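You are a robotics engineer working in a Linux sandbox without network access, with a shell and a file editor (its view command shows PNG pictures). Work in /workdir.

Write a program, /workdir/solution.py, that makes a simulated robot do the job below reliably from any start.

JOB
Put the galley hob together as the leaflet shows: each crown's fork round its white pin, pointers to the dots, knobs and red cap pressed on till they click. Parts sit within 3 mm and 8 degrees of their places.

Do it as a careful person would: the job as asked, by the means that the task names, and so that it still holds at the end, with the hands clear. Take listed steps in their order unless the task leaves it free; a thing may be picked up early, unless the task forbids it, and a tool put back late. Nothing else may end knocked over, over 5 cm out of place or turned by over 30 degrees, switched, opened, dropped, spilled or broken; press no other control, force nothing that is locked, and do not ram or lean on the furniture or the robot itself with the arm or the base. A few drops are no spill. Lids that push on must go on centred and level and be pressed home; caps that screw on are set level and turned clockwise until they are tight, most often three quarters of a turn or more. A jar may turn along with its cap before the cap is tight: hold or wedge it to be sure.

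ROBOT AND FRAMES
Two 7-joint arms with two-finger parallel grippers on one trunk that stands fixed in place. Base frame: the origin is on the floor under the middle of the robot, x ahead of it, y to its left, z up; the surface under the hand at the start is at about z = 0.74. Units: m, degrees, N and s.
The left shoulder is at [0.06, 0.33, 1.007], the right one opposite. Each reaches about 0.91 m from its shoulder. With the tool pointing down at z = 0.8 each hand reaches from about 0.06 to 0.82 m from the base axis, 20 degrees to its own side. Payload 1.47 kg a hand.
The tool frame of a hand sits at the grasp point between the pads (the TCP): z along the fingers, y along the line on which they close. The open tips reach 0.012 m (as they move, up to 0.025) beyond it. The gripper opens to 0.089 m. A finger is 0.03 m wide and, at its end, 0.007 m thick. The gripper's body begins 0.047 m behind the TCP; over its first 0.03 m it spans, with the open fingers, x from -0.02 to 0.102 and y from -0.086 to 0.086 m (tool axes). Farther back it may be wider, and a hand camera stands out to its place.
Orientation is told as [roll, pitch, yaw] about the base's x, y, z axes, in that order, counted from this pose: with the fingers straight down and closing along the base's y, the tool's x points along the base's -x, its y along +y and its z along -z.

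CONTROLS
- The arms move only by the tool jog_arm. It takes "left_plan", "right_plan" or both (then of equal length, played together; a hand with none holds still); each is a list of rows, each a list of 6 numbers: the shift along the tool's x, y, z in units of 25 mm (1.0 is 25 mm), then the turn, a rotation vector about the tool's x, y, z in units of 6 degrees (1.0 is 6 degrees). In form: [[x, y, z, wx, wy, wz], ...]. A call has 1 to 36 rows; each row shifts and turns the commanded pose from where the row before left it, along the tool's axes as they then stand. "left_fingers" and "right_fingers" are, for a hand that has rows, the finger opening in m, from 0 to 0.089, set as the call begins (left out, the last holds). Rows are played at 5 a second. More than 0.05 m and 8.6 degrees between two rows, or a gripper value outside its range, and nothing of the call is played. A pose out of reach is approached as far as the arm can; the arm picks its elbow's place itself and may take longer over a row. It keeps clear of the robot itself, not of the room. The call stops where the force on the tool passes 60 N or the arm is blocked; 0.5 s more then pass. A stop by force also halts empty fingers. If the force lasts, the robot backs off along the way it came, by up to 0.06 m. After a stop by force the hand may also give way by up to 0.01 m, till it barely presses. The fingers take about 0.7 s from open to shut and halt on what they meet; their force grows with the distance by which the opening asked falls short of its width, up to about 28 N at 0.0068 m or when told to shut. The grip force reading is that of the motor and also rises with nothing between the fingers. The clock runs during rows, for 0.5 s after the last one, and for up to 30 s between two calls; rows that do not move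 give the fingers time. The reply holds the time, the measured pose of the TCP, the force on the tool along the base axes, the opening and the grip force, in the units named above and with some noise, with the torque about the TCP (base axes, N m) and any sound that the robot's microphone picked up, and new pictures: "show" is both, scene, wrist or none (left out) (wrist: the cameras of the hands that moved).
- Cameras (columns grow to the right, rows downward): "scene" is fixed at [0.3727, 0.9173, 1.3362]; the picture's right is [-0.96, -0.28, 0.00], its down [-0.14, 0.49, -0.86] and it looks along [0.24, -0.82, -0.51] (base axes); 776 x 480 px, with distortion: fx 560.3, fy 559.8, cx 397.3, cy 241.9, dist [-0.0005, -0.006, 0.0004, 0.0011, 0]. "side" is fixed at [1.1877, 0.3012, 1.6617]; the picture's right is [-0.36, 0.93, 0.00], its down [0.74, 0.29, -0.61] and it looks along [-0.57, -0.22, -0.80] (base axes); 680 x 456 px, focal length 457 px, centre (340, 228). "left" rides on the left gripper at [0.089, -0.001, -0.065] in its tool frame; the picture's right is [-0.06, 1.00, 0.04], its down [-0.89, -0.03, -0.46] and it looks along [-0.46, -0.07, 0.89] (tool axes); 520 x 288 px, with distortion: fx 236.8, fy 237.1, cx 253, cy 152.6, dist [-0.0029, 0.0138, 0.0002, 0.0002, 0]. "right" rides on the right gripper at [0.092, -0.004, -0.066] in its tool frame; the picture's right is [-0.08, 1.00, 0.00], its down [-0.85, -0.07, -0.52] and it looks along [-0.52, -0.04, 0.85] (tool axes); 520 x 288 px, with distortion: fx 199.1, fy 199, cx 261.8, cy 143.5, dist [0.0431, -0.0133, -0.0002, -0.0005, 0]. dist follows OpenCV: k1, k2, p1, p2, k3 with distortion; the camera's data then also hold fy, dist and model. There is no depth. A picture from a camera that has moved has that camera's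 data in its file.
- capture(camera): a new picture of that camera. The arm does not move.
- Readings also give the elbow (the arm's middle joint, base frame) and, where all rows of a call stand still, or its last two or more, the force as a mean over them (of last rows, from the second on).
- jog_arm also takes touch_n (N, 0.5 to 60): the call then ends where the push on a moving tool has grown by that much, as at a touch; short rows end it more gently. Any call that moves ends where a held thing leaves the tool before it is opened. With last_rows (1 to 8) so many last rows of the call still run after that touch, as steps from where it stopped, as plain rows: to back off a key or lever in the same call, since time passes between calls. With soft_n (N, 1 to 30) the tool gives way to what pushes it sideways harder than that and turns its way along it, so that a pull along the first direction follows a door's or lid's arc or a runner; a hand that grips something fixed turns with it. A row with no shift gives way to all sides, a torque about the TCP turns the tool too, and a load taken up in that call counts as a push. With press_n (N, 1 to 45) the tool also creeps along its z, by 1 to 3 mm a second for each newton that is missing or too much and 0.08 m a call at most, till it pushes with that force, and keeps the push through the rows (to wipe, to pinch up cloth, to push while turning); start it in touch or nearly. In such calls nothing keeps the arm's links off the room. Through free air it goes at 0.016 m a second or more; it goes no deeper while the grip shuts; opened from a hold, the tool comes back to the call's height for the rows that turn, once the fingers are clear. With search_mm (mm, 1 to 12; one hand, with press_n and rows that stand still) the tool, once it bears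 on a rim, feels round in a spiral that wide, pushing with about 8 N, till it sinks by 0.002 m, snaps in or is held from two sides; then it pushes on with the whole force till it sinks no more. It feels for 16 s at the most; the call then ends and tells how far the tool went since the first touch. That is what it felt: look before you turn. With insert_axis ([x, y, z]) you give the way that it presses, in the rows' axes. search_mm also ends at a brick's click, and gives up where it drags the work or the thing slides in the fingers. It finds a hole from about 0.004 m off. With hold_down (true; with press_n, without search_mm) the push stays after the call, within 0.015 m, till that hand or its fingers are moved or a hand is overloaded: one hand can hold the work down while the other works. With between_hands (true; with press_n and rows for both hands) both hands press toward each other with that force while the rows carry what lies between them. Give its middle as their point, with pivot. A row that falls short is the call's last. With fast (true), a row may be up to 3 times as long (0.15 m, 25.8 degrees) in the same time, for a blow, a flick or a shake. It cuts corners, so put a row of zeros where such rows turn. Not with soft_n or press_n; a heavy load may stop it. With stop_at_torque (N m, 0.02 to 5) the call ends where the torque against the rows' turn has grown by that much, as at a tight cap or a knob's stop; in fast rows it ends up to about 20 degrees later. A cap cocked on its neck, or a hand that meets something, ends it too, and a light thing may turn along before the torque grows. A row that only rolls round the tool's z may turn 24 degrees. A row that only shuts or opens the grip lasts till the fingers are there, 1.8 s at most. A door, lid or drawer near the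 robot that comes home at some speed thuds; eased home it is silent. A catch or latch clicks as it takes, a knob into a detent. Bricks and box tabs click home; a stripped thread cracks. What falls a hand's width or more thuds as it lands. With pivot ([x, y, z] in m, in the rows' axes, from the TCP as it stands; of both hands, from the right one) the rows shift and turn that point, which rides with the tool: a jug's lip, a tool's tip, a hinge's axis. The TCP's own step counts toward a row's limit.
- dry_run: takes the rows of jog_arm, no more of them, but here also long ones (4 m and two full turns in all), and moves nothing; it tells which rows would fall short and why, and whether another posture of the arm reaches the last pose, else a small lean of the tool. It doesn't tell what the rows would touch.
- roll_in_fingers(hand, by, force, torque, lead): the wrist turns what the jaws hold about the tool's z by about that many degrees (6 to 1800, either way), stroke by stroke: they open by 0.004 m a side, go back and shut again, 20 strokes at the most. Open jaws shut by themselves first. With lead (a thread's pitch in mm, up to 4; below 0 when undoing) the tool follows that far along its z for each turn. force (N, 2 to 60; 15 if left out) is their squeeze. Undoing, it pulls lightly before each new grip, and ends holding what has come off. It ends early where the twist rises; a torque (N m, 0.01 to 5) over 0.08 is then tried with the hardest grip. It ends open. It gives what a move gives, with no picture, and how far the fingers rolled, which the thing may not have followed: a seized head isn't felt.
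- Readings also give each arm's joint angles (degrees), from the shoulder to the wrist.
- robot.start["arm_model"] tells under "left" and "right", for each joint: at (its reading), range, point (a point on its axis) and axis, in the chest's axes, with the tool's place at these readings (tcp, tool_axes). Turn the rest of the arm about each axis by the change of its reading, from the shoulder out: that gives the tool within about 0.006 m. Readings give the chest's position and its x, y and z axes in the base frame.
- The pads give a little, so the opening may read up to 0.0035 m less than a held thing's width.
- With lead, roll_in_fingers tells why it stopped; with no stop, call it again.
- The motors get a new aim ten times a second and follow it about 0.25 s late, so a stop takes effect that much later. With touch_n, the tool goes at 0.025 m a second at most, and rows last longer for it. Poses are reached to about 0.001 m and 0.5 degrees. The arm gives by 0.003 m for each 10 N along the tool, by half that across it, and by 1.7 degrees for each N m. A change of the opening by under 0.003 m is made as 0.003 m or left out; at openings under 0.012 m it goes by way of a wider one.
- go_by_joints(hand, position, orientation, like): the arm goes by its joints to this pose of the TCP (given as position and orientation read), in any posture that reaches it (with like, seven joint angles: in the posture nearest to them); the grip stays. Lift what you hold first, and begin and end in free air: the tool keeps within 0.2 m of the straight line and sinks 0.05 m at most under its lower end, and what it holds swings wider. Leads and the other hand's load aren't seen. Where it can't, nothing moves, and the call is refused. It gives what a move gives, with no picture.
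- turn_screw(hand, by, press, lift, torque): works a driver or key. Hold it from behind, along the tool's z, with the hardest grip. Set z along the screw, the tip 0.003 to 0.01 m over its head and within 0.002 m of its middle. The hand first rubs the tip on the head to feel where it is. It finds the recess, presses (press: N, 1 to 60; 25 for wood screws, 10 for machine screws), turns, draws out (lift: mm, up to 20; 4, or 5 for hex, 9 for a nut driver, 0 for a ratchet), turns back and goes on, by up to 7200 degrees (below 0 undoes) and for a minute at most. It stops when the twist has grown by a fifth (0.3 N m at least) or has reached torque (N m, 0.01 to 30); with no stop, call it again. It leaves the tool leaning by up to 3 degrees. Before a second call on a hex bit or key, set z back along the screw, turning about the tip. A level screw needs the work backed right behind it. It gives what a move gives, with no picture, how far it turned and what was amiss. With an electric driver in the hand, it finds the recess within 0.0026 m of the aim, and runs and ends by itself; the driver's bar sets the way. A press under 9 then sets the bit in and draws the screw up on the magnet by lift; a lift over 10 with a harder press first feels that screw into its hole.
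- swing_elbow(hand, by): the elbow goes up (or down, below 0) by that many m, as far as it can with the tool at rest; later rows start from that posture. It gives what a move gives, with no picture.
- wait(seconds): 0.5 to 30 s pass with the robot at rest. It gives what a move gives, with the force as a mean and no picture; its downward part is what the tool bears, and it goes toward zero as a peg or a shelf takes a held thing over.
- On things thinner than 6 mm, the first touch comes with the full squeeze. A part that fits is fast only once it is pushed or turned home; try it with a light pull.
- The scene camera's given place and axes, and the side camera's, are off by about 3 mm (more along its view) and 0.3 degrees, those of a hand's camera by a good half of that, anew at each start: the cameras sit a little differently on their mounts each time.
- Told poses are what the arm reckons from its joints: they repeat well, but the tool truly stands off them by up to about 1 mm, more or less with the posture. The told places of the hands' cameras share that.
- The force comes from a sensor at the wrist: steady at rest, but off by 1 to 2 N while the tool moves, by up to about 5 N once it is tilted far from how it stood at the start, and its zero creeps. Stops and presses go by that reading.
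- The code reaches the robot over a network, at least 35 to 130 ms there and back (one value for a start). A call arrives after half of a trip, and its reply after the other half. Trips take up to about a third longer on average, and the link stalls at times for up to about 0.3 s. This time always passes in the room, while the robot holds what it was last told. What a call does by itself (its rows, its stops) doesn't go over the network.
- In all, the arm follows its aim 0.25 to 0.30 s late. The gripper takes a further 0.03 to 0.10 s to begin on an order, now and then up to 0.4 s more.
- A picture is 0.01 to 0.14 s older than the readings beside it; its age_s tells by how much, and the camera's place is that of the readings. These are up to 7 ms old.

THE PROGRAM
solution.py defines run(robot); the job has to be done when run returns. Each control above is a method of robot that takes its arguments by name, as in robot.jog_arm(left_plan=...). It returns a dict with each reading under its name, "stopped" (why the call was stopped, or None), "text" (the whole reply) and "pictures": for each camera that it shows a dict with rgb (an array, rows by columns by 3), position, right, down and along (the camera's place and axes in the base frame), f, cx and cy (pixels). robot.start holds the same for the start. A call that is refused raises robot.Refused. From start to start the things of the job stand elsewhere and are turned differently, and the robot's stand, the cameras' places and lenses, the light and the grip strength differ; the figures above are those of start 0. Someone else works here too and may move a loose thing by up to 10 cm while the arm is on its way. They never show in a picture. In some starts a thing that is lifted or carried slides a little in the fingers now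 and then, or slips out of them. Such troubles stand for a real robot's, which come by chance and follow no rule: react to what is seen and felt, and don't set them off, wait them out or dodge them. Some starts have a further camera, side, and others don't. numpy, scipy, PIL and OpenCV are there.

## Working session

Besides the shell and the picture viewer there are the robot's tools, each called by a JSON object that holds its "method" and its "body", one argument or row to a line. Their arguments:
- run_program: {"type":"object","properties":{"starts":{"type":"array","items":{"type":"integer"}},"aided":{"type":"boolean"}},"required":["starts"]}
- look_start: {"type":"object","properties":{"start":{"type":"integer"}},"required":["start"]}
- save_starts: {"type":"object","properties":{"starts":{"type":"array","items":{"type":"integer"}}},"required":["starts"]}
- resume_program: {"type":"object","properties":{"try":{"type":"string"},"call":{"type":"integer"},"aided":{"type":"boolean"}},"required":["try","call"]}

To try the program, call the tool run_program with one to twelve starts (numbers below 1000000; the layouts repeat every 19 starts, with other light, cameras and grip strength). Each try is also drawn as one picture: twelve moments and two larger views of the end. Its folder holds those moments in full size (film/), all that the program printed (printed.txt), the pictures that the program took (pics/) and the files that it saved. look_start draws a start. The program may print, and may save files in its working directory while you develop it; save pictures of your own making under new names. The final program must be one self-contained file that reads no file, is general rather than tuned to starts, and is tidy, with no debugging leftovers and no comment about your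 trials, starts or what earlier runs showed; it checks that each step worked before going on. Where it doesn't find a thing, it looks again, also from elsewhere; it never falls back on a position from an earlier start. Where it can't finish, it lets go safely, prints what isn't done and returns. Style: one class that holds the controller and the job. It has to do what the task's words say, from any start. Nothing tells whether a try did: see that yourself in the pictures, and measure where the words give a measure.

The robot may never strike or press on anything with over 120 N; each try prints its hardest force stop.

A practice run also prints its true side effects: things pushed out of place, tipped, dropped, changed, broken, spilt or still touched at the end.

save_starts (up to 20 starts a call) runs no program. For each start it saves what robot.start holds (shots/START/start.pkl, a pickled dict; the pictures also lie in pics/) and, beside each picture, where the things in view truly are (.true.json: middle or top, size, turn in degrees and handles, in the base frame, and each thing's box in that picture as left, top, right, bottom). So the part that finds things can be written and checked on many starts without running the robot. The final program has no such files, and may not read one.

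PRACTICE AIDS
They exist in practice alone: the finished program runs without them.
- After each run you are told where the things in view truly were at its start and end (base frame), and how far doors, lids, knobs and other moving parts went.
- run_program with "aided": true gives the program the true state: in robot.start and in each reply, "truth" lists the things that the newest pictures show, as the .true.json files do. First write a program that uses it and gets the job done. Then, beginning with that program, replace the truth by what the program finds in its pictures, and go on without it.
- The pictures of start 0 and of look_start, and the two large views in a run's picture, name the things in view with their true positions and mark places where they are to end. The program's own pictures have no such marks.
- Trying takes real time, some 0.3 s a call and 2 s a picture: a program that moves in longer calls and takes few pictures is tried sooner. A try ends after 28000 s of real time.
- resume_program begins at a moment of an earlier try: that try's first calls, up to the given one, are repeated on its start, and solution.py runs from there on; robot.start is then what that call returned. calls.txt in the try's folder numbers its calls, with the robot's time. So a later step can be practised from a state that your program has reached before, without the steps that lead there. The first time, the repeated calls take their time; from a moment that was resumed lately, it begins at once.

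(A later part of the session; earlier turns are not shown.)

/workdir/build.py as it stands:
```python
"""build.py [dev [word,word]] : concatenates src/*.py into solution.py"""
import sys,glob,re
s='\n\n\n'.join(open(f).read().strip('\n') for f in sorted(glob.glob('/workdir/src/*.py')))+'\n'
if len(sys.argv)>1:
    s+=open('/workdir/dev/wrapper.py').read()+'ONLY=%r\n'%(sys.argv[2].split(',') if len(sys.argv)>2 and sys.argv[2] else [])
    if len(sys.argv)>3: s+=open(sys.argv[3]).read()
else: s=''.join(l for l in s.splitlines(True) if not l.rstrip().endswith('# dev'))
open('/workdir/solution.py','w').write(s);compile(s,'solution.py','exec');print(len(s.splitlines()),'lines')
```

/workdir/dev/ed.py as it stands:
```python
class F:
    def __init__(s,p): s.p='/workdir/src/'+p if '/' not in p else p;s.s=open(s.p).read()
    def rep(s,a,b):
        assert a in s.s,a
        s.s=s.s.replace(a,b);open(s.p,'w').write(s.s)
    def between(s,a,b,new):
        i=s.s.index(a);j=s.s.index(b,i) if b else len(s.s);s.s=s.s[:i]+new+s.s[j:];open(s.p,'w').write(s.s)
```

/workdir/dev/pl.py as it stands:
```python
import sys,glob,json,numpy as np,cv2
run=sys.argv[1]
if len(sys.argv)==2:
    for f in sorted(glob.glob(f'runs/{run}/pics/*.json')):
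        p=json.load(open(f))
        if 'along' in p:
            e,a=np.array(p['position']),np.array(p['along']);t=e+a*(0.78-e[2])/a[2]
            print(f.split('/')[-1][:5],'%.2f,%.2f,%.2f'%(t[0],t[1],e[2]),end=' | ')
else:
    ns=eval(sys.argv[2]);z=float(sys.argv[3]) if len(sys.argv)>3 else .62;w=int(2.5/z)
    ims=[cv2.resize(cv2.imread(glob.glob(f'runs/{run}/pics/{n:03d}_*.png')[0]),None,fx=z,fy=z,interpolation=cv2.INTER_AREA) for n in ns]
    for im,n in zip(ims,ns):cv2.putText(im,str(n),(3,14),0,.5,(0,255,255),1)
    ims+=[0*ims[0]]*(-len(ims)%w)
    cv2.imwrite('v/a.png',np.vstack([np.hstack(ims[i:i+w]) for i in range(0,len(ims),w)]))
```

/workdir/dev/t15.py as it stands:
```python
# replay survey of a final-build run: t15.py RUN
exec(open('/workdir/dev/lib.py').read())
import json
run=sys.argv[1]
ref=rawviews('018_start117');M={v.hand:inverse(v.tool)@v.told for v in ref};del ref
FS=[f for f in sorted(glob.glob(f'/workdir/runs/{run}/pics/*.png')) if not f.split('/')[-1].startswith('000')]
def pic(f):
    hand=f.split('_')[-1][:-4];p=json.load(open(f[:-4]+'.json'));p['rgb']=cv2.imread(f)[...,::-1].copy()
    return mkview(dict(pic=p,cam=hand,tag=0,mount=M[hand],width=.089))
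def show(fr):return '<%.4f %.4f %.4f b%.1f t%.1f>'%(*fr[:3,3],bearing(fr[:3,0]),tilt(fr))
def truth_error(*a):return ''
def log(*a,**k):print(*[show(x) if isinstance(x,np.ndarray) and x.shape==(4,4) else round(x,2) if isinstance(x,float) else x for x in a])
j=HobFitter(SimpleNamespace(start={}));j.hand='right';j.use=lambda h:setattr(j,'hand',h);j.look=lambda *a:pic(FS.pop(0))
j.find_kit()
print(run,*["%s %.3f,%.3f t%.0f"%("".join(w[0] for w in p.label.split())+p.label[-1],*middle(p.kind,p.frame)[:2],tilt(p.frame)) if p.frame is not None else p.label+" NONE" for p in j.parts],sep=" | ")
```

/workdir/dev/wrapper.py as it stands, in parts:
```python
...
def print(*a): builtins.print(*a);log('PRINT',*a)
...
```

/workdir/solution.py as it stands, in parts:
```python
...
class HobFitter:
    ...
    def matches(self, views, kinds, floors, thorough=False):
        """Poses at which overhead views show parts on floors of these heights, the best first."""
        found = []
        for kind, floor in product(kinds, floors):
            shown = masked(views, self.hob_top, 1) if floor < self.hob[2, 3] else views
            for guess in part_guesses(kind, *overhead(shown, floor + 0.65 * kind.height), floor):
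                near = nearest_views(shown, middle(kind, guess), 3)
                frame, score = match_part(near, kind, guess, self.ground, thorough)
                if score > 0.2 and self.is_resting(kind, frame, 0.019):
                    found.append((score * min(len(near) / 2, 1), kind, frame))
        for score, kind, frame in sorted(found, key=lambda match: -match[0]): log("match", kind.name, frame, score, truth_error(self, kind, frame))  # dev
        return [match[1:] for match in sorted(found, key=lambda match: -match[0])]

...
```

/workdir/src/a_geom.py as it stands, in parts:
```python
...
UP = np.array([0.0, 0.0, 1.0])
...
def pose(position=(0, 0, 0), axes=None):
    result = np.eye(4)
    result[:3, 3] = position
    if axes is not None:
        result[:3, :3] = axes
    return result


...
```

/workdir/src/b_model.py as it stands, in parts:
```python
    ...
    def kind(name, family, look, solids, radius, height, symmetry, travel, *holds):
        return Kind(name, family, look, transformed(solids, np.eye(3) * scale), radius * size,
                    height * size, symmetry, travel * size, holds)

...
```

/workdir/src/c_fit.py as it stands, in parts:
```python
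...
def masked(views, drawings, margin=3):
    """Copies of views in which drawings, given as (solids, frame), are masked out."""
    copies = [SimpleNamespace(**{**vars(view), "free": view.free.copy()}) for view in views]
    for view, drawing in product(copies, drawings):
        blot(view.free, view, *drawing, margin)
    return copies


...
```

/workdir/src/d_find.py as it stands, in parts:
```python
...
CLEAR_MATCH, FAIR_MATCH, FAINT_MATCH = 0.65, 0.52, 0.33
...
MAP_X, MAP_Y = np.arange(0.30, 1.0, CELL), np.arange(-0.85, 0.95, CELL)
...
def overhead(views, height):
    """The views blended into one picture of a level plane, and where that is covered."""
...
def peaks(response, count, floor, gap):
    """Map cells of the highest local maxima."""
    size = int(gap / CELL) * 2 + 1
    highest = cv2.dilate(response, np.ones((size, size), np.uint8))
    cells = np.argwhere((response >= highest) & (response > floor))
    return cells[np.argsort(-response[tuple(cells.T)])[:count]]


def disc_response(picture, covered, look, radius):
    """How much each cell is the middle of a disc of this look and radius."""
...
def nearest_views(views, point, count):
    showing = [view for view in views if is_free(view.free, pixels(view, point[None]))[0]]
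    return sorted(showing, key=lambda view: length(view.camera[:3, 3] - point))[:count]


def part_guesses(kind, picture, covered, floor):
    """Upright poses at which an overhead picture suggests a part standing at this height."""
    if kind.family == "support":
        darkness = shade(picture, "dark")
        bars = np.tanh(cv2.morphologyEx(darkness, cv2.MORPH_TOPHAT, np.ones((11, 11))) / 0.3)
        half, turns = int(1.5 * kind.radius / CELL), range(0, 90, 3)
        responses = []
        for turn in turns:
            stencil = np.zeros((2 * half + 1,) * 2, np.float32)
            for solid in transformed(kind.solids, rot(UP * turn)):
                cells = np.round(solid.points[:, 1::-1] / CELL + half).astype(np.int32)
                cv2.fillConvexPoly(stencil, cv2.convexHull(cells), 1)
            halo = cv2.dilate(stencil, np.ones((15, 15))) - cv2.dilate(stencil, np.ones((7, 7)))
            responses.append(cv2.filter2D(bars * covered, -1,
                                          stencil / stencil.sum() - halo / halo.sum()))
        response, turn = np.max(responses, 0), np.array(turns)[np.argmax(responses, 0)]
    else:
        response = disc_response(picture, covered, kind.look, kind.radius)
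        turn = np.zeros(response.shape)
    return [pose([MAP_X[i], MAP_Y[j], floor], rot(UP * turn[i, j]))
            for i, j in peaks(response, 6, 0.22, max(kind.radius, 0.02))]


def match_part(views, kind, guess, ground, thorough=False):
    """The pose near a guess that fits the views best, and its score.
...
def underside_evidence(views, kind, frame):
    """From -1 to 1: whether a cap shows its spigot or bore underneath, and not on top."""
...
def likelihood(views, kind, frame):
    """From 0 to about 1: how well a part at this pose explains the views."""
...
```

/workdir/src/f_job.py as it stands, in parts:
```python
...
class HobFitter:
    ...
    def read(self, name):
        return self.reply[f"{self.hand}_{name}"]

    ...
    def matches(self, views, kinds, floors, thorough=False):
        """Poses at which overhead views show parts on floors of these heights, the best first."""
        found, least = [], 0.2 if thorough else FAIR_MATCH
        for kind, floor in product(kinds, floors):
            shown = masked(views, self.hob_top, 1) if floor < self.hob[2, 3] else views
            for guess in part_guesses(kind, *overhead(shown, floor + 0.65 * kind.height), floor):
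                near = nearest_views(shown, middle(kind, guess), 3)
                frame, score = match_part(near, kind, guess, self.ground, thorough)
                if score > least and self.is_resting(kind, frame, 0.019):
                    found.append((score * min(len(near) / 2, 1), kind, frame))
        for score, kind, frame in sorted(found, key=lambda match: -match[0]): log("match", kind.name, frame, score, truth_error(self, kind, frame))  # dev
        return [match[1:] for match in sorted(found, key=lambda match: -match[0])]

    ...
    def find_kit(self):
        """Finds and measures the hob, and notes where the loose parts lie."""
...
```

```bash
cd /workdir; sed -n '1,/^j=HobFitter/p' dev/t15.py > dev/t16.py && cat >> dev/t16.py <<'E'
V=[];m=j.matches
def mm(views,*a):V[:]=views;return []
j.matches=mm;j.find_kit();k=j.parts[7].kind
sh=masked(V,j.hob_top,1);P,C=overhead(sh,j.board_height+.65*k.height);R=disc_response(P,C,'dark',k.radius)
for i,jj in peaks(R,14,.1,.02):print('%.3f %.3f %.2f'%(MAP_X[i],MAP_Y[jj],R[i,jj]),len(nearest_views(sh,np.array([MAP_X[i],MAP_Y[jj],.755]),3)))
cv2.imwrite('v/a.png',cv2.resize(P[::-1,::-1,::-1].astype('u1'),None,fx=1.4,fy=1.4))
E
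python3 dev/t16.py 017_start114 | tail -14
```

```text
0.584 0.448 0.97 3
0.776 0.456 0.73 3
0.464 -0.028 0.69 3
0.376 -0.240 0.62 2
0.650 0.292 0.61 3
0.924 -0.094 0.61 3
0.404 0.242 0.56 2
0.472 -0.308 0.55 3
0.598 -0.350 0.54 3
0.902 -0.216 0.53 3
0.480 0.132 0.51 3
0.386 -0.078 0.49 1
0.908 -0.144 0.49 3
0.782 -0.368 0.49 3
```

View /workdir/v/a.png

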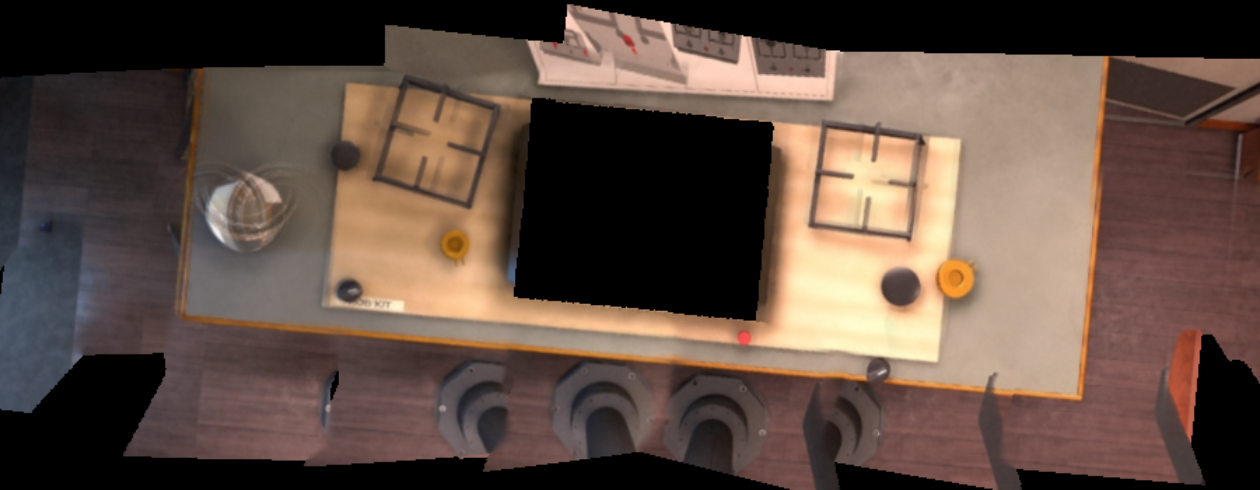

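```bash
cd /workdir && python3 - <<'E'
exec(open('dev/ed.py').read())
F('d_find.py').rep("peaks(response, 6, 0.22,","peaks(response, 12, 0.22,")
f=F('f_job.py')
f.rep('''        found, least = [], 0.2 if thorough else FAIR_MATCH
''','''        found = []
        count, least = (12, 0.2) if thorough else (6, FAIR_MATCH)
''')
f.rep('''            for guess in part_guesses(kind, *overhead(shown, floor + 0.65 * kind.height), floor):
''','''            picture, covered = overhead(shown, floor + 0.65 * kind.height)
            for guess in part_guesses(kind, picture, covered, floor, count):
''')
g=F('d_find.py')
g.rep("peaks(response, 12, 0.22,","peaks(response, count, 0.22,")
g.rep("def part_guesses(kind, picture, covered, floor):","def part_guesses(kind, picture, covered, floor, count):")
E
export OMP_NUM_THREADS=1 OPENBLAS_NUM_THREADS=1; time python3 dev/t15.py 017_start114 | tail -1; (ls -d runs/015_* | cut -d/ -f2 | xargs -P2 -I{} sh -c 'python3 dev/t15.py {} | tail -1'); time python3 dev/t9.py 40 | tail -20
```

```text
017_start114 | lcn 0.601,-0.413 t18 | scn 0.649,0.299 t0 | lcp 0.590,-0.338 t0 | scp 0.776,0.455 t0 | lpst 0.791,0.325 t0 | rpst 0.737,-0.289 t0 | lkb 0.582,0.450 t0 | rkb 0.466,-0.305 t0 | rcp 0.515,-0.114 t0
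015_start101 | lcn 0.603,-0.124 t0 | scn 0.580,0.377 t0 | lcp 0.585,-0.323 t0 | scp 0.595,0.554 t19 | lpst 0.715,0.450 t0 | rpst 0.747,-0.156 t0 | lkb 0.511,0.421 t0 | rkb 0.471,0.178 t12 | rcp 0.479,-0.036 t0
015_start100 | lcn 0.620,-0.343 t0 | scn 0.515,0.073 t0 | lcp 0.611,-0.505 t0 | scp 0.588,0.303 t0 | lpst 0.779,0.199 t0 | rpst 0.754,-0.400 t0 | lkb 0.576,0.203 t0 | rkb 0.517,-0.324 t0 | rcp 0.494,-0.519 t0
015_start102 | lcn 0.611,-0.308 t0 | scn 0.602,0.221 t0 | lcp 0.613,-0.418 t0 | scp 0.585,0.380 t0 | lpst 0.740,0.292 t0 | rpst 0.752,-0.361 t0 | lkb 0.532,0.270 t0 | rkb 0.584,-0.495 t12 | rcp 0.506,-0.234 t0
015_start103 | lcn 0.606,-0.301 t0 | scn 0.633,0.196 t0 | lcp 0.569,-0.480 t0 | scp 0.639,0.300 t0 | lpst 0.784,0.252 t0 | rpst 0.735,-0.350 t0 | lkb 0.568,0.247 t0 | rkb 0.495,-0.397 t0 | rcp 0.638,-0.442 t0
015_start104 | lcn 0.539,-0.327 t0 | scn 0.464,0.323 t0 | lcp 0.691,-0.312 t19 | scp 0.560,0.502 t0 | lpst 0.687,0.497 t0 | rpst 0.772,-0.177 t0 | lkb 0.503,0.435 t0 | rkb 0.501,0.016 t10 | rcp 0.517,-0.123 t0
015_start105 | lcn 0.608,-0.406 t0 | scn 0.670,0.115 t0 | lcp 0.595,-0.557 t0 | scp 0.678,0.273 t0 | lpst 0.824,0.147 t0 | rpst 0.738,-0.456 t0 | lkb 0.612,0.172 t0 | rkb 0.521,-0.189 t14 | rcp 0.501,-0.566 t0
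015_start106 | lcn 0.650,-0.248 t0 | scn 0.515,0.090 t0 | lcp 0.656,-0.353 t0 | scp 0.584,0.404 t0 | lpst 0.797,0.334 t0 | rpst 0.780,-0.310 t0 | lkb 0.553,0.303 t0 | rkb 0.557,-0.440 t0 | rcp 0.554,-0.259 t0
015_start107 | lcn 0.589,-0.283 t0 | scn 0.646,0.209 t0 | lcp 0.602,-0.439 t0 | scp 0.662,0.391 t0 | lpst 0.793,0.256 t0 | rpst 0.724,-0.343 t0 | lkb 0.585,0.263 t0 | rkb 0.493,-0.459 t0 | rcp 0.481,-0.243 t22
015_start109 | lcn 0.614,0.031 t0 | scn 0.455,0.356 t0 | lcp 0.677,-0.151 t0 | scp 0.541,0.628 t0 | lpst 0.692,0.652 t2 | rpst 0.758,-0.003 t0 | lkb 0.495,0.669 t0 | rkb 0.486,0.141 t19 | rcp 0.590,-0.151 t0
015_start108 | lcn 0.600,-0.161 t0 | scn 0.498,0.373 t0 | lcp 0.510,-0.340 t0 | scp 0.607,0.507 t0 | lpst 0.765,0.392 t0 | rpst 0.736,-0.218 t0 | lkb 0.557,0.382 t0 | rkb 0.487,-0.173 t17 | rcp 0.611,-0.365 t0
[[ 0.69  0.69  0.68  0.68  0.68  0.7   0.66  0.68  0.69  0.67  0.7   0.7   0.68  0.65  0.69  0.69  0.7   0.67]
 [ 0.03  0.13  0.02 -0.12 -0.02 -0.1   0.13 -0.04 -0.06  0.14 -0.15  0.01  0.08  0.29  0.07  0.03  0.08  0.04]
 [ 0.79  0.78  0.79  0.79  0.78  0.79  0.79  0.78  0.79  0.79  0.79  0.78  0.79  0.8   0.79  0.79  0.8   0.78]
 [-5.    3.    6.   -7.   -5.   -2.    3.    1.   -3.    7.   -7.    3.   -3.    7.    2.    3.    3.    0.  ]
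 [ 0.97  1.01  1.    0.93  0.92  1.04  0.96  1.03  0.92  1.02  1.    0.97  0.94  1.02  0.97  0.94  1.07  0.96]]
real	0m41.215s
user	0m40.345s
sys	0m0.366s

real	1m56.547s
user	3m44.290s
sys	0m0.082s
```

```bash
cd /workdir && python3 build.py && awk 'length>100' solution.py | wc -l; grep -nE "dev|truth|log\(\"" solution.py
```

```text
1537 lines
0
```

{"method": "run_program", "body": {
  "starts": [133,135,136,138,139,140,141,142,143,144]
}}

```text
start 133: the program ran to its end; ended at 1171 s after 336 calls; force stops 0; side effects: none; picture: runs/020_start133/film.png
truly, at the start (base frame, m): large burner crown middle [0.604, -0.42, 0.753], turned 31.0 degrees; large burner cap middle [0.59, -0.337, 0.753], turned -5.0 degrees; pan support middle [0.738, -0.289, 0.769], turned 172.0 degrees; small burner crown middle [0.644, 0.298, 0.757], turned -75.0 degrees; small burner cap middle [0.776, 0.455, 0.753], turned 145.0 degrees; pan support middle [0.791, 0.326, 0.769], turned 74.0 degrees; control knob middle [0.465, -0.304, 0.752], turned -154.0 degrees; control knob middle [0.581, 0.45, 0.757], turned -163.0 degrees; igniter cap middle [0.516, -0.114, 0.754], turned 1.0 degrees; hob pan middle [0.694, 0.029, 0.778], turned -95.0 degrees; hob kit board middle [0.682, 0.03, 0.743], turned -95.0 degrees
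truly, at the end (base frame, m): large burner crown middle [0.73, 0.122, 0.799], turned -95.0 degrees; large burner cap middle [0.735, 0.121, 0.811], turned 14.0 degrees; pan support middle [0.717, -0.068, 0.81], turned 175.0 degrees; small burner crown middle [0.711, -0.068, 0.799], turned -96.0 degrees; small burner cap middle [0.717, -0.069, 0.811], turned -55.0 degrees; pan support middle [0.735, 0.121, 0.81], turned -5.0 degrees; control knob middle [0.588, -0.057, 0.801], turned -96.0 degrees; control knob middle [0.606, 0.133, 0.801], turned -96.0 degrees; igniter cap middle [0.597, 0.038, 0.797], turned 72.0 degrees
small cap: the fingers met something on the way to it
small cap: the fingers met something on the way to it
small cap: the fingers met something on the way to it
small cap: the fingers met something on the way to it
small cap: the fingers met something on the way to it
small cap: the fingers met something on the way to it
small cap: the fingers met something on the way to it
The hob is put together.

start 135: the program ran to its end; ended at 867 s after 264 calls; force stops 0; side effects: none; picture: runs/020_start135/film.png
truly, at the start (base frame, m): large burner crown middle [0.626, -0.24, 0.758], turned -104.0 degrees; large burner cap middle [0.694, -0.409, 0.753], turned -9.0 degrees; pan support middle [0.783, -0.299, 0.771], turned -82.0 degrees; small burner crown middle [0.57, 0.267, 0.758], turned -64.0 degrees; small burner cap middle [0.506, 0.413, 0.754], turned 115.0 degrees; pan support middle [0.724, 0.376, 0.771], turned 104.0 degrees; control knob middle [0.587, -0.389, 0.758], turned 40.0 degrees; control knob middle [0.501, 0.31, 0.758], turned -124.0 degrees; igniter cap middle [0.523, -0.158, 0.754], turned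 -114.0 degrees; hob pan middle [0.675, 0.022, 0.78], turned -84.0 degrees; hob kit board middle [0.662, 0.021, 0.744], turned -84.0 degrees; light bulb box middle [0.6, -0.568, 0.8], turned 15.0 degrees
truly, at the end (base frame, m): large burner crown middle [0.691, 0.123, 0.801], turned -84.0 degrees; large burner cap middle [0.697, 0.123, 0.814], turned 128.0 degrees; pan support middle [0.719, -0.072, 0.813], turned -84.0 degrees; small burner crown middle [0.713, -0.073, 0.801], turned -83.0 degrees; small burner cap middle [0.718, -0.072, 0.814], turned -26.0 degrees; pan support middle [0.696, 0.124, 0.813], turned 96.0 degrees; control knob middle [0.585, -0.087, 0.804], turned -83.0 degrees; control knob middle [0.564, 0.109, 0.804], turned -84.0 degrees; igniter cap middle [0.575, 0.011, 0.8], turned -44.0 degrees; light bulb box middle [0.6, -0.568, 0.8], turned 15.0 degrees
large cap: it slipped out of the fingers
left pan support: it slipped out of the fingers
The hob is put together.

start 136: the program ran to its end; ended at 764 s after 243 calls; force stops 0; side effects: none; picture: runs/020_start136/film.png
truly, at the start (base frame, m): large burner crown middle [0.573, -0.372, 0.761], turned -117.0 degrees; large burner cap middle [0.565, -0.483, 0.757], turned -7.0 degrees; pan support middle [0.724, -0.439, 0.772], turned 173.0 degrees; small burner crown middle [0.636, 0.146, 0.761], turned -77.0 degrees; small burner cap middle [0.625, 0.3, 0.757], turned 114.0 degrees; pan support middle [0.811, 0.218, 0.772], turned -13.0 degrees; control knob middle [0.466, -0.346, 0.759], turned 60.0 degrees; control knob middle [0.58, 0.205, 0.761], turned -137.0 degrees; igniter cap middle [0.476, -0.42, 0.757], turned -116.0 degrees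; hob pan middle [0.679, -0.122, 0.781], turned -97.0 degrees; hob kit board middle [0.667, -0.121, 0.747], turned -97.0 degrees; light bulb box middle [0.614, -0.688, 0.803], turned 100.0 degrees
truly, at the end (base frame, m): large burner crown middle [0.717, -0.034, 0.801], turned -94.0 degrees; large burner cap middle [0.722, -0.035, 0.813], turned -34.0 degrees; pan support middle [0.701, -0.217, 0.812], turned -97.0 degrees; small burner crown middle [0.695, -0.216, 0.801], turned -96.0 degrees; small burner cap middle [0.699, -0.216, 0.813], turned 16.0 degrees; pan support middle [0.722, -0.034, 0.812], turned -97.0 degrees; control knob middle [0.577, -0.201, 0.803], turned -97.0 degrees; control knob middle [0.599, -0.02, 0.803], turned -97.0 degrees; igniter cap middle [0.588, -0.11, 0.8], turned -160.0 degrees; light bulb box middle [0.614, -0.688, 0.803], turned 100.0 degrees
large cap: it has been moved
small cap: it slipped out of the fingers
The hob is put together.

start 138: the program ran to its end; ended at 839 s after 256 calls; force stops 0; side effects: none; picture: runs/020_start138/film.png
truly, at the start (base frame, m): large burner crown middle [0.615, -0.339, 0.757], turned -112.0 degrees; large burner cap middle [0.611, -0.504, 0.753], turned -13.0 degrees; pan support middle [0.754, -0.399, 0.77], turned 91.0 degrees; small burner crown middle [0.518, 0.07, 0.751], turned 41.0 degrees; small burner cap middle [0.588, 0.304, 0.753], turned -123.0 degrees; pan support middle [0.779, 0.2, 0.77], turned 85.0 degrees; control knob middle [0.517, -0.323, 0.758], turned -119.0 degrees; control knob middle [0.576, 0.204, 0.758], turned -132.0 degrees; igniter cap middle [0.495, -0.518, 0.748], turned 176.0 degrees; hob pan middle [0.699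, -0.097, 0.78], turned -92.0 degrees; hob kit board middle [0.687, -0.096, 0.742], turned -92.0 degrees
truly, at the end (base frame, m): large burner crown middle [0.731, 0.004, 0.802], turned -93.0 degrees; large burner cap middle [0.736, 0.003, 0.815], turned -51.0 degrees; pan support middle [0.728, -0.199, 0.814], turned 88.0 degrees; small burner crown middle [0.723, -0.199, 0.802], turned -92.0 degrees; small burner cap middle [0.729, -0.2, 0.815], turned -85.0 degrees; pan support middle [0.737, 0.004, 0.814], turned 88.0 degrees; control knob middle [0.591, -0.194, 0.804], turned -92.0 degrees; control knob middle [0.599, 0.01, 0.804], turned -92.0 degrees; igniter cap middle [0.595, -0.092, 0.8], turned 145.0 degrees; light bulb box middle [0.624, 0.463, 0.798], turned 74.0 degrees
large crown: it has been moved
The hob is put together.

start 139: the program ran to its end; ended at 723 s after 222 calls; force stops 0; side effects: none; picture: runs/020_start139/film.png
truly, at the start (base frame, m): large burner crown middle [0.598, -0.122, 0.758], turned -107.0 degrees; large burner cap middle [0.585, -0.323, 0.749], turned -13.0 degrees; pan support middle [0.747, -0.156, 0.77], turned 91.0 degrees; small burner crown middle [0.574, 0.374, 0.758], turned -67.0 degrees; small burner cap middle [0.594, 0.553, 0.751], turned 152.0 degrees; pan support middle [0.714, 0.45, 0.77], turned -7.0 degrees; control knob middle [0.471, 0.178, 0.756], turned 45.0 degrees; control knob middle [0.511, 0.42, 0.759], turned -127.0 degrees; igniter cap middle [0.478, -0.036, 0.749], turned 124.0 degrees
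truly, at the end (base frame, m): large burner crown middle [0.681, 0.224, 0.799], turned -90.0 degrees; large burner cap middle [0.686, 0.224, 0.812], turned 92.0 degrees; pan support middle [0.694, 0.038, 0.81], turned 93.0 degrees; small burner crown middle [0.69, 0.037, 0.799], turned -87.0 degrees; small burner cap middle [0.695, 0.038, 0.812], turned 77.0 degrees; pan support middle [0.686, 0.225, 0.81], turned -87.0 degrees; control knob middle [0.567, 0.032, 0.802], turned -87.0 degrees; control knob middle [0.558, 0.219, 0.802], turned -87.0 degrees; igniter cap middle [0.563, 0.125, 0.798], turned 124.0 degrees; light bulb box middle [0.478, 0.643, 0.8], turned 78.0 degrees
The hob is put together.

start 140: the program ran to its end; ended at 1012 s after 296 calls; force stops 0; side effects: none; picture: runs/020_start140/film.png
truly, at the start (base frame, m): large burner crown middle [0.605, -0.306, 0.748], turned -109.0 degrees; large burner cap middle [0.612, -0.418, 0.744], turned 1.0 degrees; pan support middle [0.751, -0.361, 0.761], turned -85.0 degrees; small burner crown middle [0.597, 0.218, 0.748], turned -69.0 degrees; small burner cap middle [0.585, 0.378, 0.744], turned 56.0 degrees; pan support middle [0.74, 0.291, 0.761], turned 96.0 degrees; control knob middle [0.585, -0.494, 0.746], turned 71.0 degrees; control knob middle [0.532, 0.268, 0.748], turned -129.0 degrees; igniter cap middle [0.506, -0.234, 0.744], turned 37.0 degrees; hob pan middle [0.677, -0.043, 0.771], turned -89.0 degrees; hob kit board middle [0.664, -0.043, 0.733], turned -89.0 degrees
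truly, at the end (base frame, m): large burner crown middle [0.703, 0.058, 0.792], turned -89.0 degrees; large burner cap middle [0.709, 0.058, 0.806], turned -6.0 degrees; pan support middle [0.712, -0.144, 0.804], turned -89.0 degrees; small burner crown middle [0.707, -0.144, 0.792], turned -89.0 degrees; small burner cap middle [0.713, -0.143, 0.806], turned 106.0 degrees; pan support middle [0.709, 0.058, 0.804], turned 91.0 degrees; control knob middle [0.575, -0.146, 0.795], turned -89.0 degrees; control knob middle [0.572, 0.057, 0.795], turned -88.0 degrees; igniter cap middle [0.573, -0.045, 0.791], turned 141.0 degrees; wood stain tin middle [0.758, 0.532, 0.789], turned 58.0 degrees
large cap: the fingers met something on the way to it
large cap: the fingers met something on the way to it
large cap: the fingers met something on the way to it
large cap: the fingers met something on the way to it
The hob is put together.

start 141: the program ran to its end; ended at 704 s after 227 calls; force stops 0; side effects: none; picture: runs/020_start141/film.png
truly, at the start (base frame, m): large burner crown middle [0.601, -0.299, 0.761], turned -113.0 degrees; large burner cap middle [0.569, -0.481, 0.751], turned -82.0 degrees; pan support middle [0.735, -0.35, 0.772], turned 174.0 degrees; small burner crown middle [0.628, 0.195, 0.761], turned -73.0 degrees; small burner cap middle [0.639, 0.3, 0.757], turned -3.0 degrees; pan support middle [0.783, 0.251, 0.772], turned 173.0 degrees; control knob middle [0.495, -0.397, 0.761], turned 134.0 degrees; control knob middle [0.568, 0.247, 0.761], turned -133.0 degrees; igniter cap middle [0.638, -0.442, 0.757], turned -34.0 degrees; hob pan middle [0.69, -0.056, 0.781], turned -93.0 degrees
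truly, at the end (base frame, m): large burner crown middle [0.72, 0.033, 0.8], turned -93.0 degrees; large burner cap middle [0.725, 0.033, 0.813], turned 5.0 degrees; pan support middle [0.715, -0.148, 0.811], turned 177.0 degrees; small burner crown middle [0.71, -0.148, 0.8], turned -92.0 degrees; small burner cap middle [0.715, -0.149, 0.813], turned -112.0 degrees; pan support middle [0.724, 0.033, 0.811], turned 177.0 degrees; control knob middle [0.592, -0.142, 0.803], turned -93.0 degrees; control knob middle [0.602, 0.04, 0.803], turned -93.0 degrees; igniter cap middle [0.597, -0.051, 0.799], turned -17.0 degrees; wood stain tin middle [0.709, 0.519, 0.803], turned -112.0 degrees
left pan support: it slipped out of the fingers
The hob is put together.

start 142: the program ran to its end; ended at 894 s after 272 calls; force stops 0; side effects: none; picture: runs/020_start142/film.png
truly, at the start (base frame, m): large burner crown middle [0.541, -0.333, 0.751], turned 26.0 degrees; large burner cap middle [0.691, -0.317, 0.747], turned 70.0 degrees; pan support middle [0.771, -0.177, 0.77], turned 97.0 degrees; small burner crown middle [0.463, 0.317, 0.751], turned -11.0 degrees; small burner cap middle [0.559, 0.502, 0.753], turned 7.0 degrees; pan support middle [0.687, 0.497, 0.77], turned -173.0 degrees; control knob middle [0.501, 0.016, 0.755], turned -63.0 degrees; control knob middle [0.502, 0.435, 0.757], turned -123.0 degrees; igniter cap middle [0.517, -0.123, 0.748], turned -124.0 degrees; hob pan middle [0.67, 0.138, 0.779], turned -83.0 degrees; hob kit board middle [0.659, 0.137, 0.742], turned -83.0 degrees
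truly, at the end (base frame, m): large burner crown middle [0.685, 0.249, 0.801], turned -83.0 degrees; large burner cap middle [0.691, 0.25, 0.814], turned 15.0 degrees; pan support middle [0.714, 0.052, 0.812], turned -173.0 degrees; small burner crown middle [0.709, 0.051, 0.801], turned -84.0 degrees; small burner cap middle [0.714, 0.051, 0.814], turned -1.0 degrees; pan support middle [0.691, 0.249, 0.812], turned -83.0 degrees; control knob middle [0.58, 0.035, 0.803], turned -83.0 degrees; control knob middle [0.556, 0.234, 0.803], turned -84.0 degrees; igniter cap middle [0.568, 0.135, 0.799], turned -75.0 degrees
right pan support: it slipped out of the fingers
right pan support: it slipped out of the fingers
The hob is put together.

start 143: the program ran to its end; ended at 722 s after 236 calls; force stops 0; side effects: none; picture: runs/020_start143/film.png
truly, at the start (base frame, m): large burner crown middle [0.602, -0.404, 0.758], turned -117.0 degrees; large burner cap middle [0.595, -0.557, 0.754], turned 68.0 degrees; pan support middle [0.738, -0.456, 0.77], turned 78.0 degrees; small burner crown middle [0.664, 0.113, 0.758], turned -77.0 degrees; small burner cap middle [0.678, 0.272, 0.754], turned -6.0 degrees; pan support middle [0.824, 0.146, 0.77], turned 94.0 degrees; control knob middle [0.522, -0.189, 0.756], turned -35.0 degrees; control knob middle [0.611, 0.172, 0.758], turned -137.0 degrees; igniter cap middle [0.5, -0.567, 0.754], turned 179.0 degrees; hob pan middle [0.705, -0.154, 0.78], turned -97.0 degrees; hob kit board middle [0.693, -0.153, 0.743], turned -97.0 degrees; light bulb box middle [0.619, -0.734, 0.799], turned 23.0 degrees
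truly, at the end (base frame, m): large burner crown middle [0.744, -0.06, 0.801], turned -97.0 degrees; large burner cap middle [0.75, -0.061, 0.814], turned 27.0 degrees; pan support middle [0.726, -0.255, 0.812], turned 83.0 degrees; small burner crown middle [0.721, -0.254, 0.801], turned -96.0 degrees; small burner cap middle [0.727, -0.255, 0.814], turned -47.0 degrees; pan support middle [0.749, -0.06, 0.812], turned 83.0 degrees; control knob middle [0.594, -0.239, 0.803], turned -96.0 degrees; control knob middle [0.617, -0.045, 0.803], turned -97.0 degrees; igniter cap middle [0.605, -0.142, 0.799], turned -167.0 degrees; light bulb box middle [0.619, -0.734, 0.799], turned 23.0 degrees
The hob is put together.

start 144: the program ran to its end; ended at 733 s after 231 calls; force stops 0; side effects: none; picture: runs/020_start144/film.png
truly, at the start (base frame, m): large burner crown middle [0.645, -0.247, 0.752], turned -107.0 degrees; large burner cap middle [0.656, -0.354, 0.748], turned 3.0 degrees; pan support middle [0.78, -0.311, 0.764], turned 95.0 degrees; small burner crown middle [0.511, 0.085, 0.746], turned -43.0 degrees; small burner cap middle [0.584, 0.404, 0.748], turned 173.0 degrees; pan support middle [0.797, 0.334, 0.764], turned 122.0 degrees; control knob middle [0.556, -0.441, 0.747], turned 179.0 degrees; control knob middle [0.553, 0.302, 0.752], turned -127.0 degrees; igniter cap middle [0.554, -0.26, 0.749], turned 86.0 degrees; hob pan middle [0.704, 0.009, 0.773], turned -87.0 degrees; hob kit board middle [0.692, 0.008, 0.738], turned -87.0 degrees
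truly, at the end (base frame, m): large burner crown middle [0.726, 0.105, 0.794], turned -87.0 degrees; large burner cap middle [0.731, 0.105, 0.806], turned 159.0 degrees; pan support middle [0.741, -0.084, 0.805], turned 93.0 degrees; small burner crown middle [0.736, -0.085, 0.794], turned -87.0 degrees; small burner cap middle [0.742, -0.084, 0.806], turned 39.0 degrees; pan support middle [0.731, 0.106, 0.805], turned 93.0 degrees; control knob middle [0.612, -0.092, 0.796], turned -87.0 degrees; control knob middle [0.602, 0.098, 0.796], turned -87.0 degrees; igniter cap middle [0.607, 0.003, 0.792], turned 172.0 degrees; light bulb box middle [0.593, 0.586, 0.794], turned 80.0 degrees
The hob is put together.
```

```bash
cd /workdir && cp solution.py dev/solution_020.py; python3 dev/pl.py 020_start133 | tr '|' '\n' | sed -n '55,100p' | tr '\n' '|'; echo; echo; python3 dev/pl.py 020_start140 | tr '|' '\n' | sed -n '45,85p' | tr '\n' '|'
```

```text
 128_l 0.60,-0.01,0.98 | 131_l 0.60,-0.00,0.96 | 132_l 0.61,-0.05,0.94 | 136_l 0.77,0.10,0.93 | 142_l 0.73,0.13,0.99 | 143_l 0.74,0.12,1.00 | 144_l 0.72,0.11,0.99 | 145_l 0.78,0.46,0.93 | 147_l 0.77,0.45,0.94 | 148_l 0.78,0.46,0.94 | 150_l 0.76,0.47,0.96 | 151_l 0.78,0.46,0.94 | 152_l 0.78,0.46,0.94 | 154_l 0.75,0.44,0.84 | 158_l 0.78,0.45,1.07 | 159_l 0.77,0.46,1.07 | 160_l 0.75,0.48,1.00 | 161_l 0.78,0.46,0.93 | 163_l 0.77,0.46,0.94 | 164_l 0.78,0.46,0.93 | 166_l 0.76,0.47,0.96 | 167_l 0.78,0.46,0.94 | 168_l 0.78,0.46,0.94 | 170_l 0.82,0.48,0.93 | 174_l 0.75,0.48,1.00 | 175_l 0.77,0.46,1.07 | 176_l 0.78,0.45,1.07 | 177_l 0.78,0.46,0.93 | 179_l 0.78,0.46,0.94 | 180_l 0.78,0.46,0.93 | 182_l 0.76,0.47,0.96 | 183_l 0.78,0.46,0.94 | 185_l 0.78,0.46,0.94 | 187_l 0.80,0.50,0.93 | 191_l 0.76,0.48,1.00 | 192_l 0.77,0.45,1.07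 | 193_l 0.78,0.45,1.07 | 194_l 0.78,0.46,0.93 | 196_l 0.78,0.45,0.94 | 197_l 0.78,0.46,0.94 | 199_l 0.76,0.47,0.96 | 200_l 0.78,0.46,0.94 | 202_l 0.78,0.46,0.94 | 204_l 0.81,0.49,0.93 | 207_l 0.75,0.48,1.00 | 209_l 0.77,0.45,1.07 |

 091_l 0.62,0.22,0.88 | 101_r 0.57,0.01,0.95 | 103_r 0.58,0.00,0.98 | 104_r 0.58,-0.00,0.95 | 105_r 0.58,0.01,0.92 | 110_r 0.72,-0.14,0.91 | 117_r 0.71,-0.14,0.95 | 118_r 0.71,-0.14,0.98 | 119_r 0.71,-0.15,0.96 | 120_r 0.62,-0.40,0.90 | 121_r 0.61,-0.42,0.94 | 123_r 0.61,-0.44,0.90 | 125_r 0.63,-0.38,0.89 | 128_r 0.62,-0.39,1.01 | 129_r 0.61,-0.42,1.07 | 131_r 0.61,-0.45,1.01 | 132_r 0.61,-0.44,0.90 | 133_r 0.61,-0.42,0.93 | 135_r 0.62,-0.40,0.90 | 136_r 0.61,-0.38,0.89 | 140_r 0.62,-0.39,1.01 | 141_r 0.61,-0.42,1.07 | 143_r 0.61,-0.45,1.01 | 144_r 0.61,-0.44,0.90 | 145_r 0.61,-0.42,0.93 | 146_r 0.62,-0.40,0.90 | 148_r 0.60,-0.38,0.89 | 151_r 0.62,-0.39,1.01 | 152_r 0.61,-0.42,1.07 | 153_r 0.61,-0.44,1.01 | 154_r 0.61,-0.44,0.90 | 156_r 0.61,-0.42,0.93 | 157_r 0.62,-0.40,0.90 | 158_r 0.62,-0.38,0.89 | 161_r 0.62,-0.39,1.01 | 162_r 0.61,-0.42,1.07 | 163_r 0.61,-0.45,1.01 | 165_r 0.61,-0.44,0.90 | 166_r 0.61,-0.42,0.93 | 167_r 0.62,-0.40,0.90 | 168_r 0.64,-0.39,0.89 |
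```

```bash
cd /workdir && python3 dev/pl.py 020_start133 "145,147,148,150,151,152,154,170" .62 && cp v/a.png v/b.png && python3 dev/pl.py 020_start140 "120,121,123,125" .62 && python3 -c "
import cv2,numpy as np
cv2.imwrite('v/a.png',np.vstack([cv2.imread('v/b.png'),cv2.imread('v/a.png')]))"
sed -n '1,/^j=HobFitter/p' dev/t15.py > dev/t17.py && cat >> dev/t17.py <<'E'
j.matches=lambda *a:[];j.find_kit();print('board',j.board_height,show(j.hobs['left']),show(j.hobs['right']))
p=[p for p in j.parts if p.label==sys.argv[2]][0];k=p.kind
def P(n):
    v=pic(glob.glob(f'/workdir/runs/{run}/pics/{n:03d}_*.png')[0]);v.camera=v.told@j.lens[v.hand];return v
T=pose(np.array(eval(sys.argv[3]))-UP*k.height/2);V=[P(n) for n in eval(sys.argv[4])];j.hand=V[0].hand
pickle.dump((V,T,j.hob,j.scale),open(f'/tmp/{run}.pkl','wb'))
print('true',show(T),likelihood(V,k,T))
for n in range(3,len(V)+1,3):
    fr,s=match_part(masked(V[:n],j.hob_top),k,T,j.ground,True);print(n,show(fr),s,underside_evidence(V[:n],k,fr))
E
python3 dev/t17.py 020_start133 "small cap" "0.776,0.455,0.753" "145,147,148,150,151,152"; python3 dev/t17.py 020_start140 "large cap" "0.612,-0.418,0.744" "120,121,123"
```

```text
calibrated left [ 0.2   0.85 -0.88  0.04 -0.01 -0.03  0.1  -0.02  2.28  1.91  0.05 -0.04 -0.21] [np.float64(0.9711808611431013)]
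calibrated right [-0.29 -0.11 -1.41 -0.01 -0.01 -0.03  0.03  0.61 -0.27  1.18  0.03 -0.06  0.07] [np.float64(0.9711808611431013), np.float64(0.9705256190227148)]
board 0.7429453753087589 <0.6943 0.0290 0.7867 b-5.3 t0.0> <0.6938 0.0281 0.7862 b-5.3 t0.1>
true <0.7760 0.4550 0.7456 b0.0 t0.0> 0.600971926719968
3 <0.7759 0.4549 0.7459 b17.2 t0.0> 0.5638490053733086 0.3259621991051554
6 <0.7759 0.4550 0.7455 b54.7 t0.0> 0.6033506575334385 0.5031562116410996
calibrated left [-2.04 -1.91  0.25 -0.07  0.02 -0.15 -0.03  0.63  1.89 -1.19 -0.07  0.02  0.08] [np.float64(1.0338831160770676)]
calibrated right [-1.46 -1.74 -0.12 -0.07  0.04 -0.07  0.07  2.28 -0.1   1.15 -0.22 -0.12  0.05] [np.float64(1.0338831160770676), np.float64(1.034955614223046)]
board 0.7333277267546144 <0.6761 -0.0432 0.7797 b0.9 t0.0> <0.6767 -0.0430 0.7793 b0.9 t0.0>
true <0.6120 -0.4180 0.7361 b0.0 t0.0> 0.8517381253490358
3 <0.6120 -0.4181 0.7358 b59.4 t0.0> 0.8641237481842035 0.9808053175608324
```

View /workdir/v/a.png

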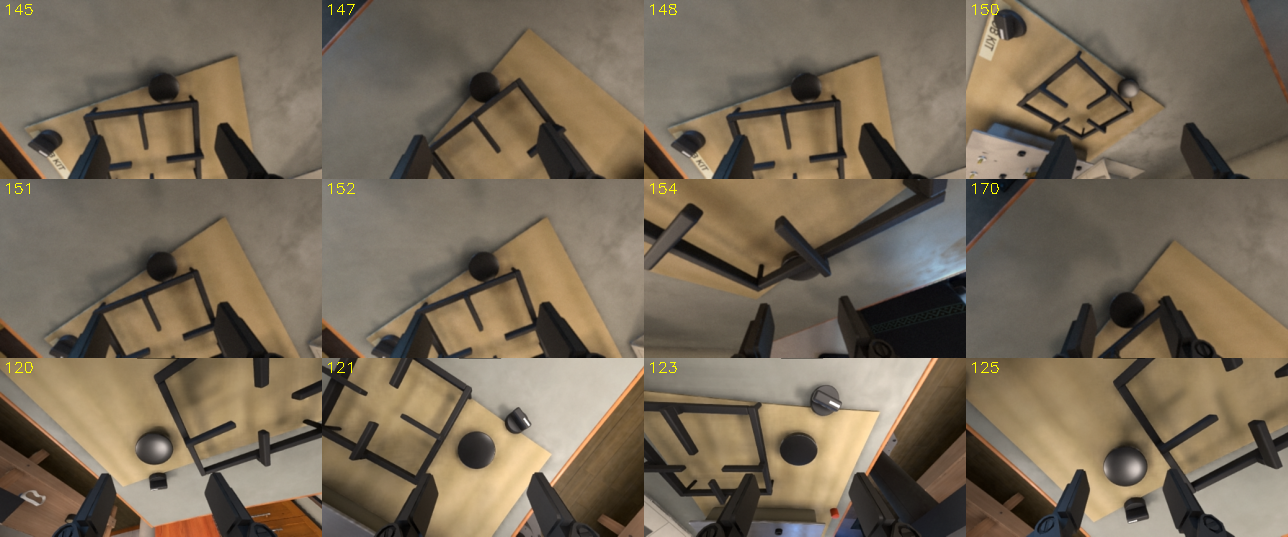

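```bash
cd /workdir && python3 build.py dev "crown,large cap,small cap"
```

```text
1603 lines
```

{"method": "run_program", "body": {
  "starts": [133,140],
  "aided": true
}}

```text
start 133: the program ran to its end; ended at 453 s after 132 calls; force stops 0; side effects: none; picture: runs/021_start133/film.png
truly, at the start (base frame, m): large burner crown middle [0.604, -0.42, 0.753], turned 31.0 degrees; large burner cap middle [0.59, -0.337, 0.753], turned -5.0 degrees; pan support middle [0.738, -0.289, 0.769], turned 172.0 degrees; small burner crown middle [0.644, 0.298, 0.757], turned -75.0 degrees; small burner cap middle [0.776, 0.455, 0.753], turned 145.0 degrees; pan support middle [0.791, 0.326, 0.769], turned 74.0 degrees; control knob middle [0.465, -0.304, 0.752], turned -154.0 degrees; control knob middle [0.581, 0.45, 0.757], turned -163.0 degrees; igniter cap middle [0.516, -0.114, 0.754], turned 1.0 degrees; hob pan middle [0.694, 0.029, 0.778], turned -95.0 degrees; hob kit board middle [0.682, 0.03, 0.743], turned -95.0 degrees
truly, at the end (base frame, m): large burner crown middle [0.729, 0.121, 0.799], turned -95.0 degrees; large burner cap middle [0.734, 0.121, 0.811], turned 23.0 degrees; pan support middle [0.738, -0.289, 0.769], turned 172.0 degrees; small burner crown middle [0.712, -0.068, 0.799], turned -96.0 degrees; small burner cap middle [0.718, -0.069, 0.811], turned 93.0 degrees; pan support middle [0.791, 0.326, 0.769], turned 74.0 degrees; control knob middle [0.465, -0.304, 0.752], turned -154.0 degrees; control knob middle [0.581, 0.45, 0.757], turned -163.0 degrees; igniter cap middle [0.516, -0.114, 0.754], turned 1.0 degrees
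Not fitted: left pan support, right pan support, left knob, right knob, red cap
calls 132 views 68 clock 453.4 real 427 cpu 29

start 140: the program ran to its end; ended at 487 s after 144 calls; force stops 0; side effects: none; picture: runs/021_start140/film.png
truly, at the start (base frame, m): large burner crown middle [0.605, -0.306, 0.748], turned -109.0 degrees; large burner cap middle [0.612, -0.418, 0.744], turned 1.0 degrees; pan support middle [0.751, -0.361, 0.761], turned -85.0 degrees; small burner crown middle [0.597, 0.218, 0.748], turned -69.0 degrees; small burner cap middle [0.585, 0.378, 0.744], turned 56.0 degrees; pan support middle [0.74, 0.291, 0.761], turned 96.0 degrees; control knob middle [0.585, -0.494, 0.746], turned 71.0 degrees; control knob middle [0.532, 0.268, 0.748], turned -129.0 degrees; igniter cap middle [0.506, -0.234, 0.744], turned 37.0 degrees; hob pan middle [0.677, -0.043, 0.771], turned -89.0 degrees; hob kit board middle [0.664, -0.043, 0.733], turned -89.0 degrees
truly, at the end (base frame, m): large burner crown middle [0.703, 0.058, 0.792], turned -89.0 degrees; large burner cap middle [0.708, 0.058, 0.806], turned -32.0 degrees; pan support middle [0.751, -0.361, 0.761], turned -85.0 degrees; small burner crown middle [0.707, -0.144, 0.792], turned -90.0 degrees; small burner cap middle [0.712, -0.144, 0.806], turned -1.0 degrees; pan support middle [0.74, 0.291, 0.761], turned 96.0 degrees; control knob middle [0.585, -0.494, 0.746], turned 71.0 degrees; control knob middle [0.532, 0.268, 0.748], turned -129.0 degrees; igniter cap middle [0.506, -0.234, 0.744], turned 37.0 degrees
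Not fitted: left pan support, right pan support, left knob, right knob, red cap
calls 144 views 72 clock 486.6 real 464 cpu 33
```

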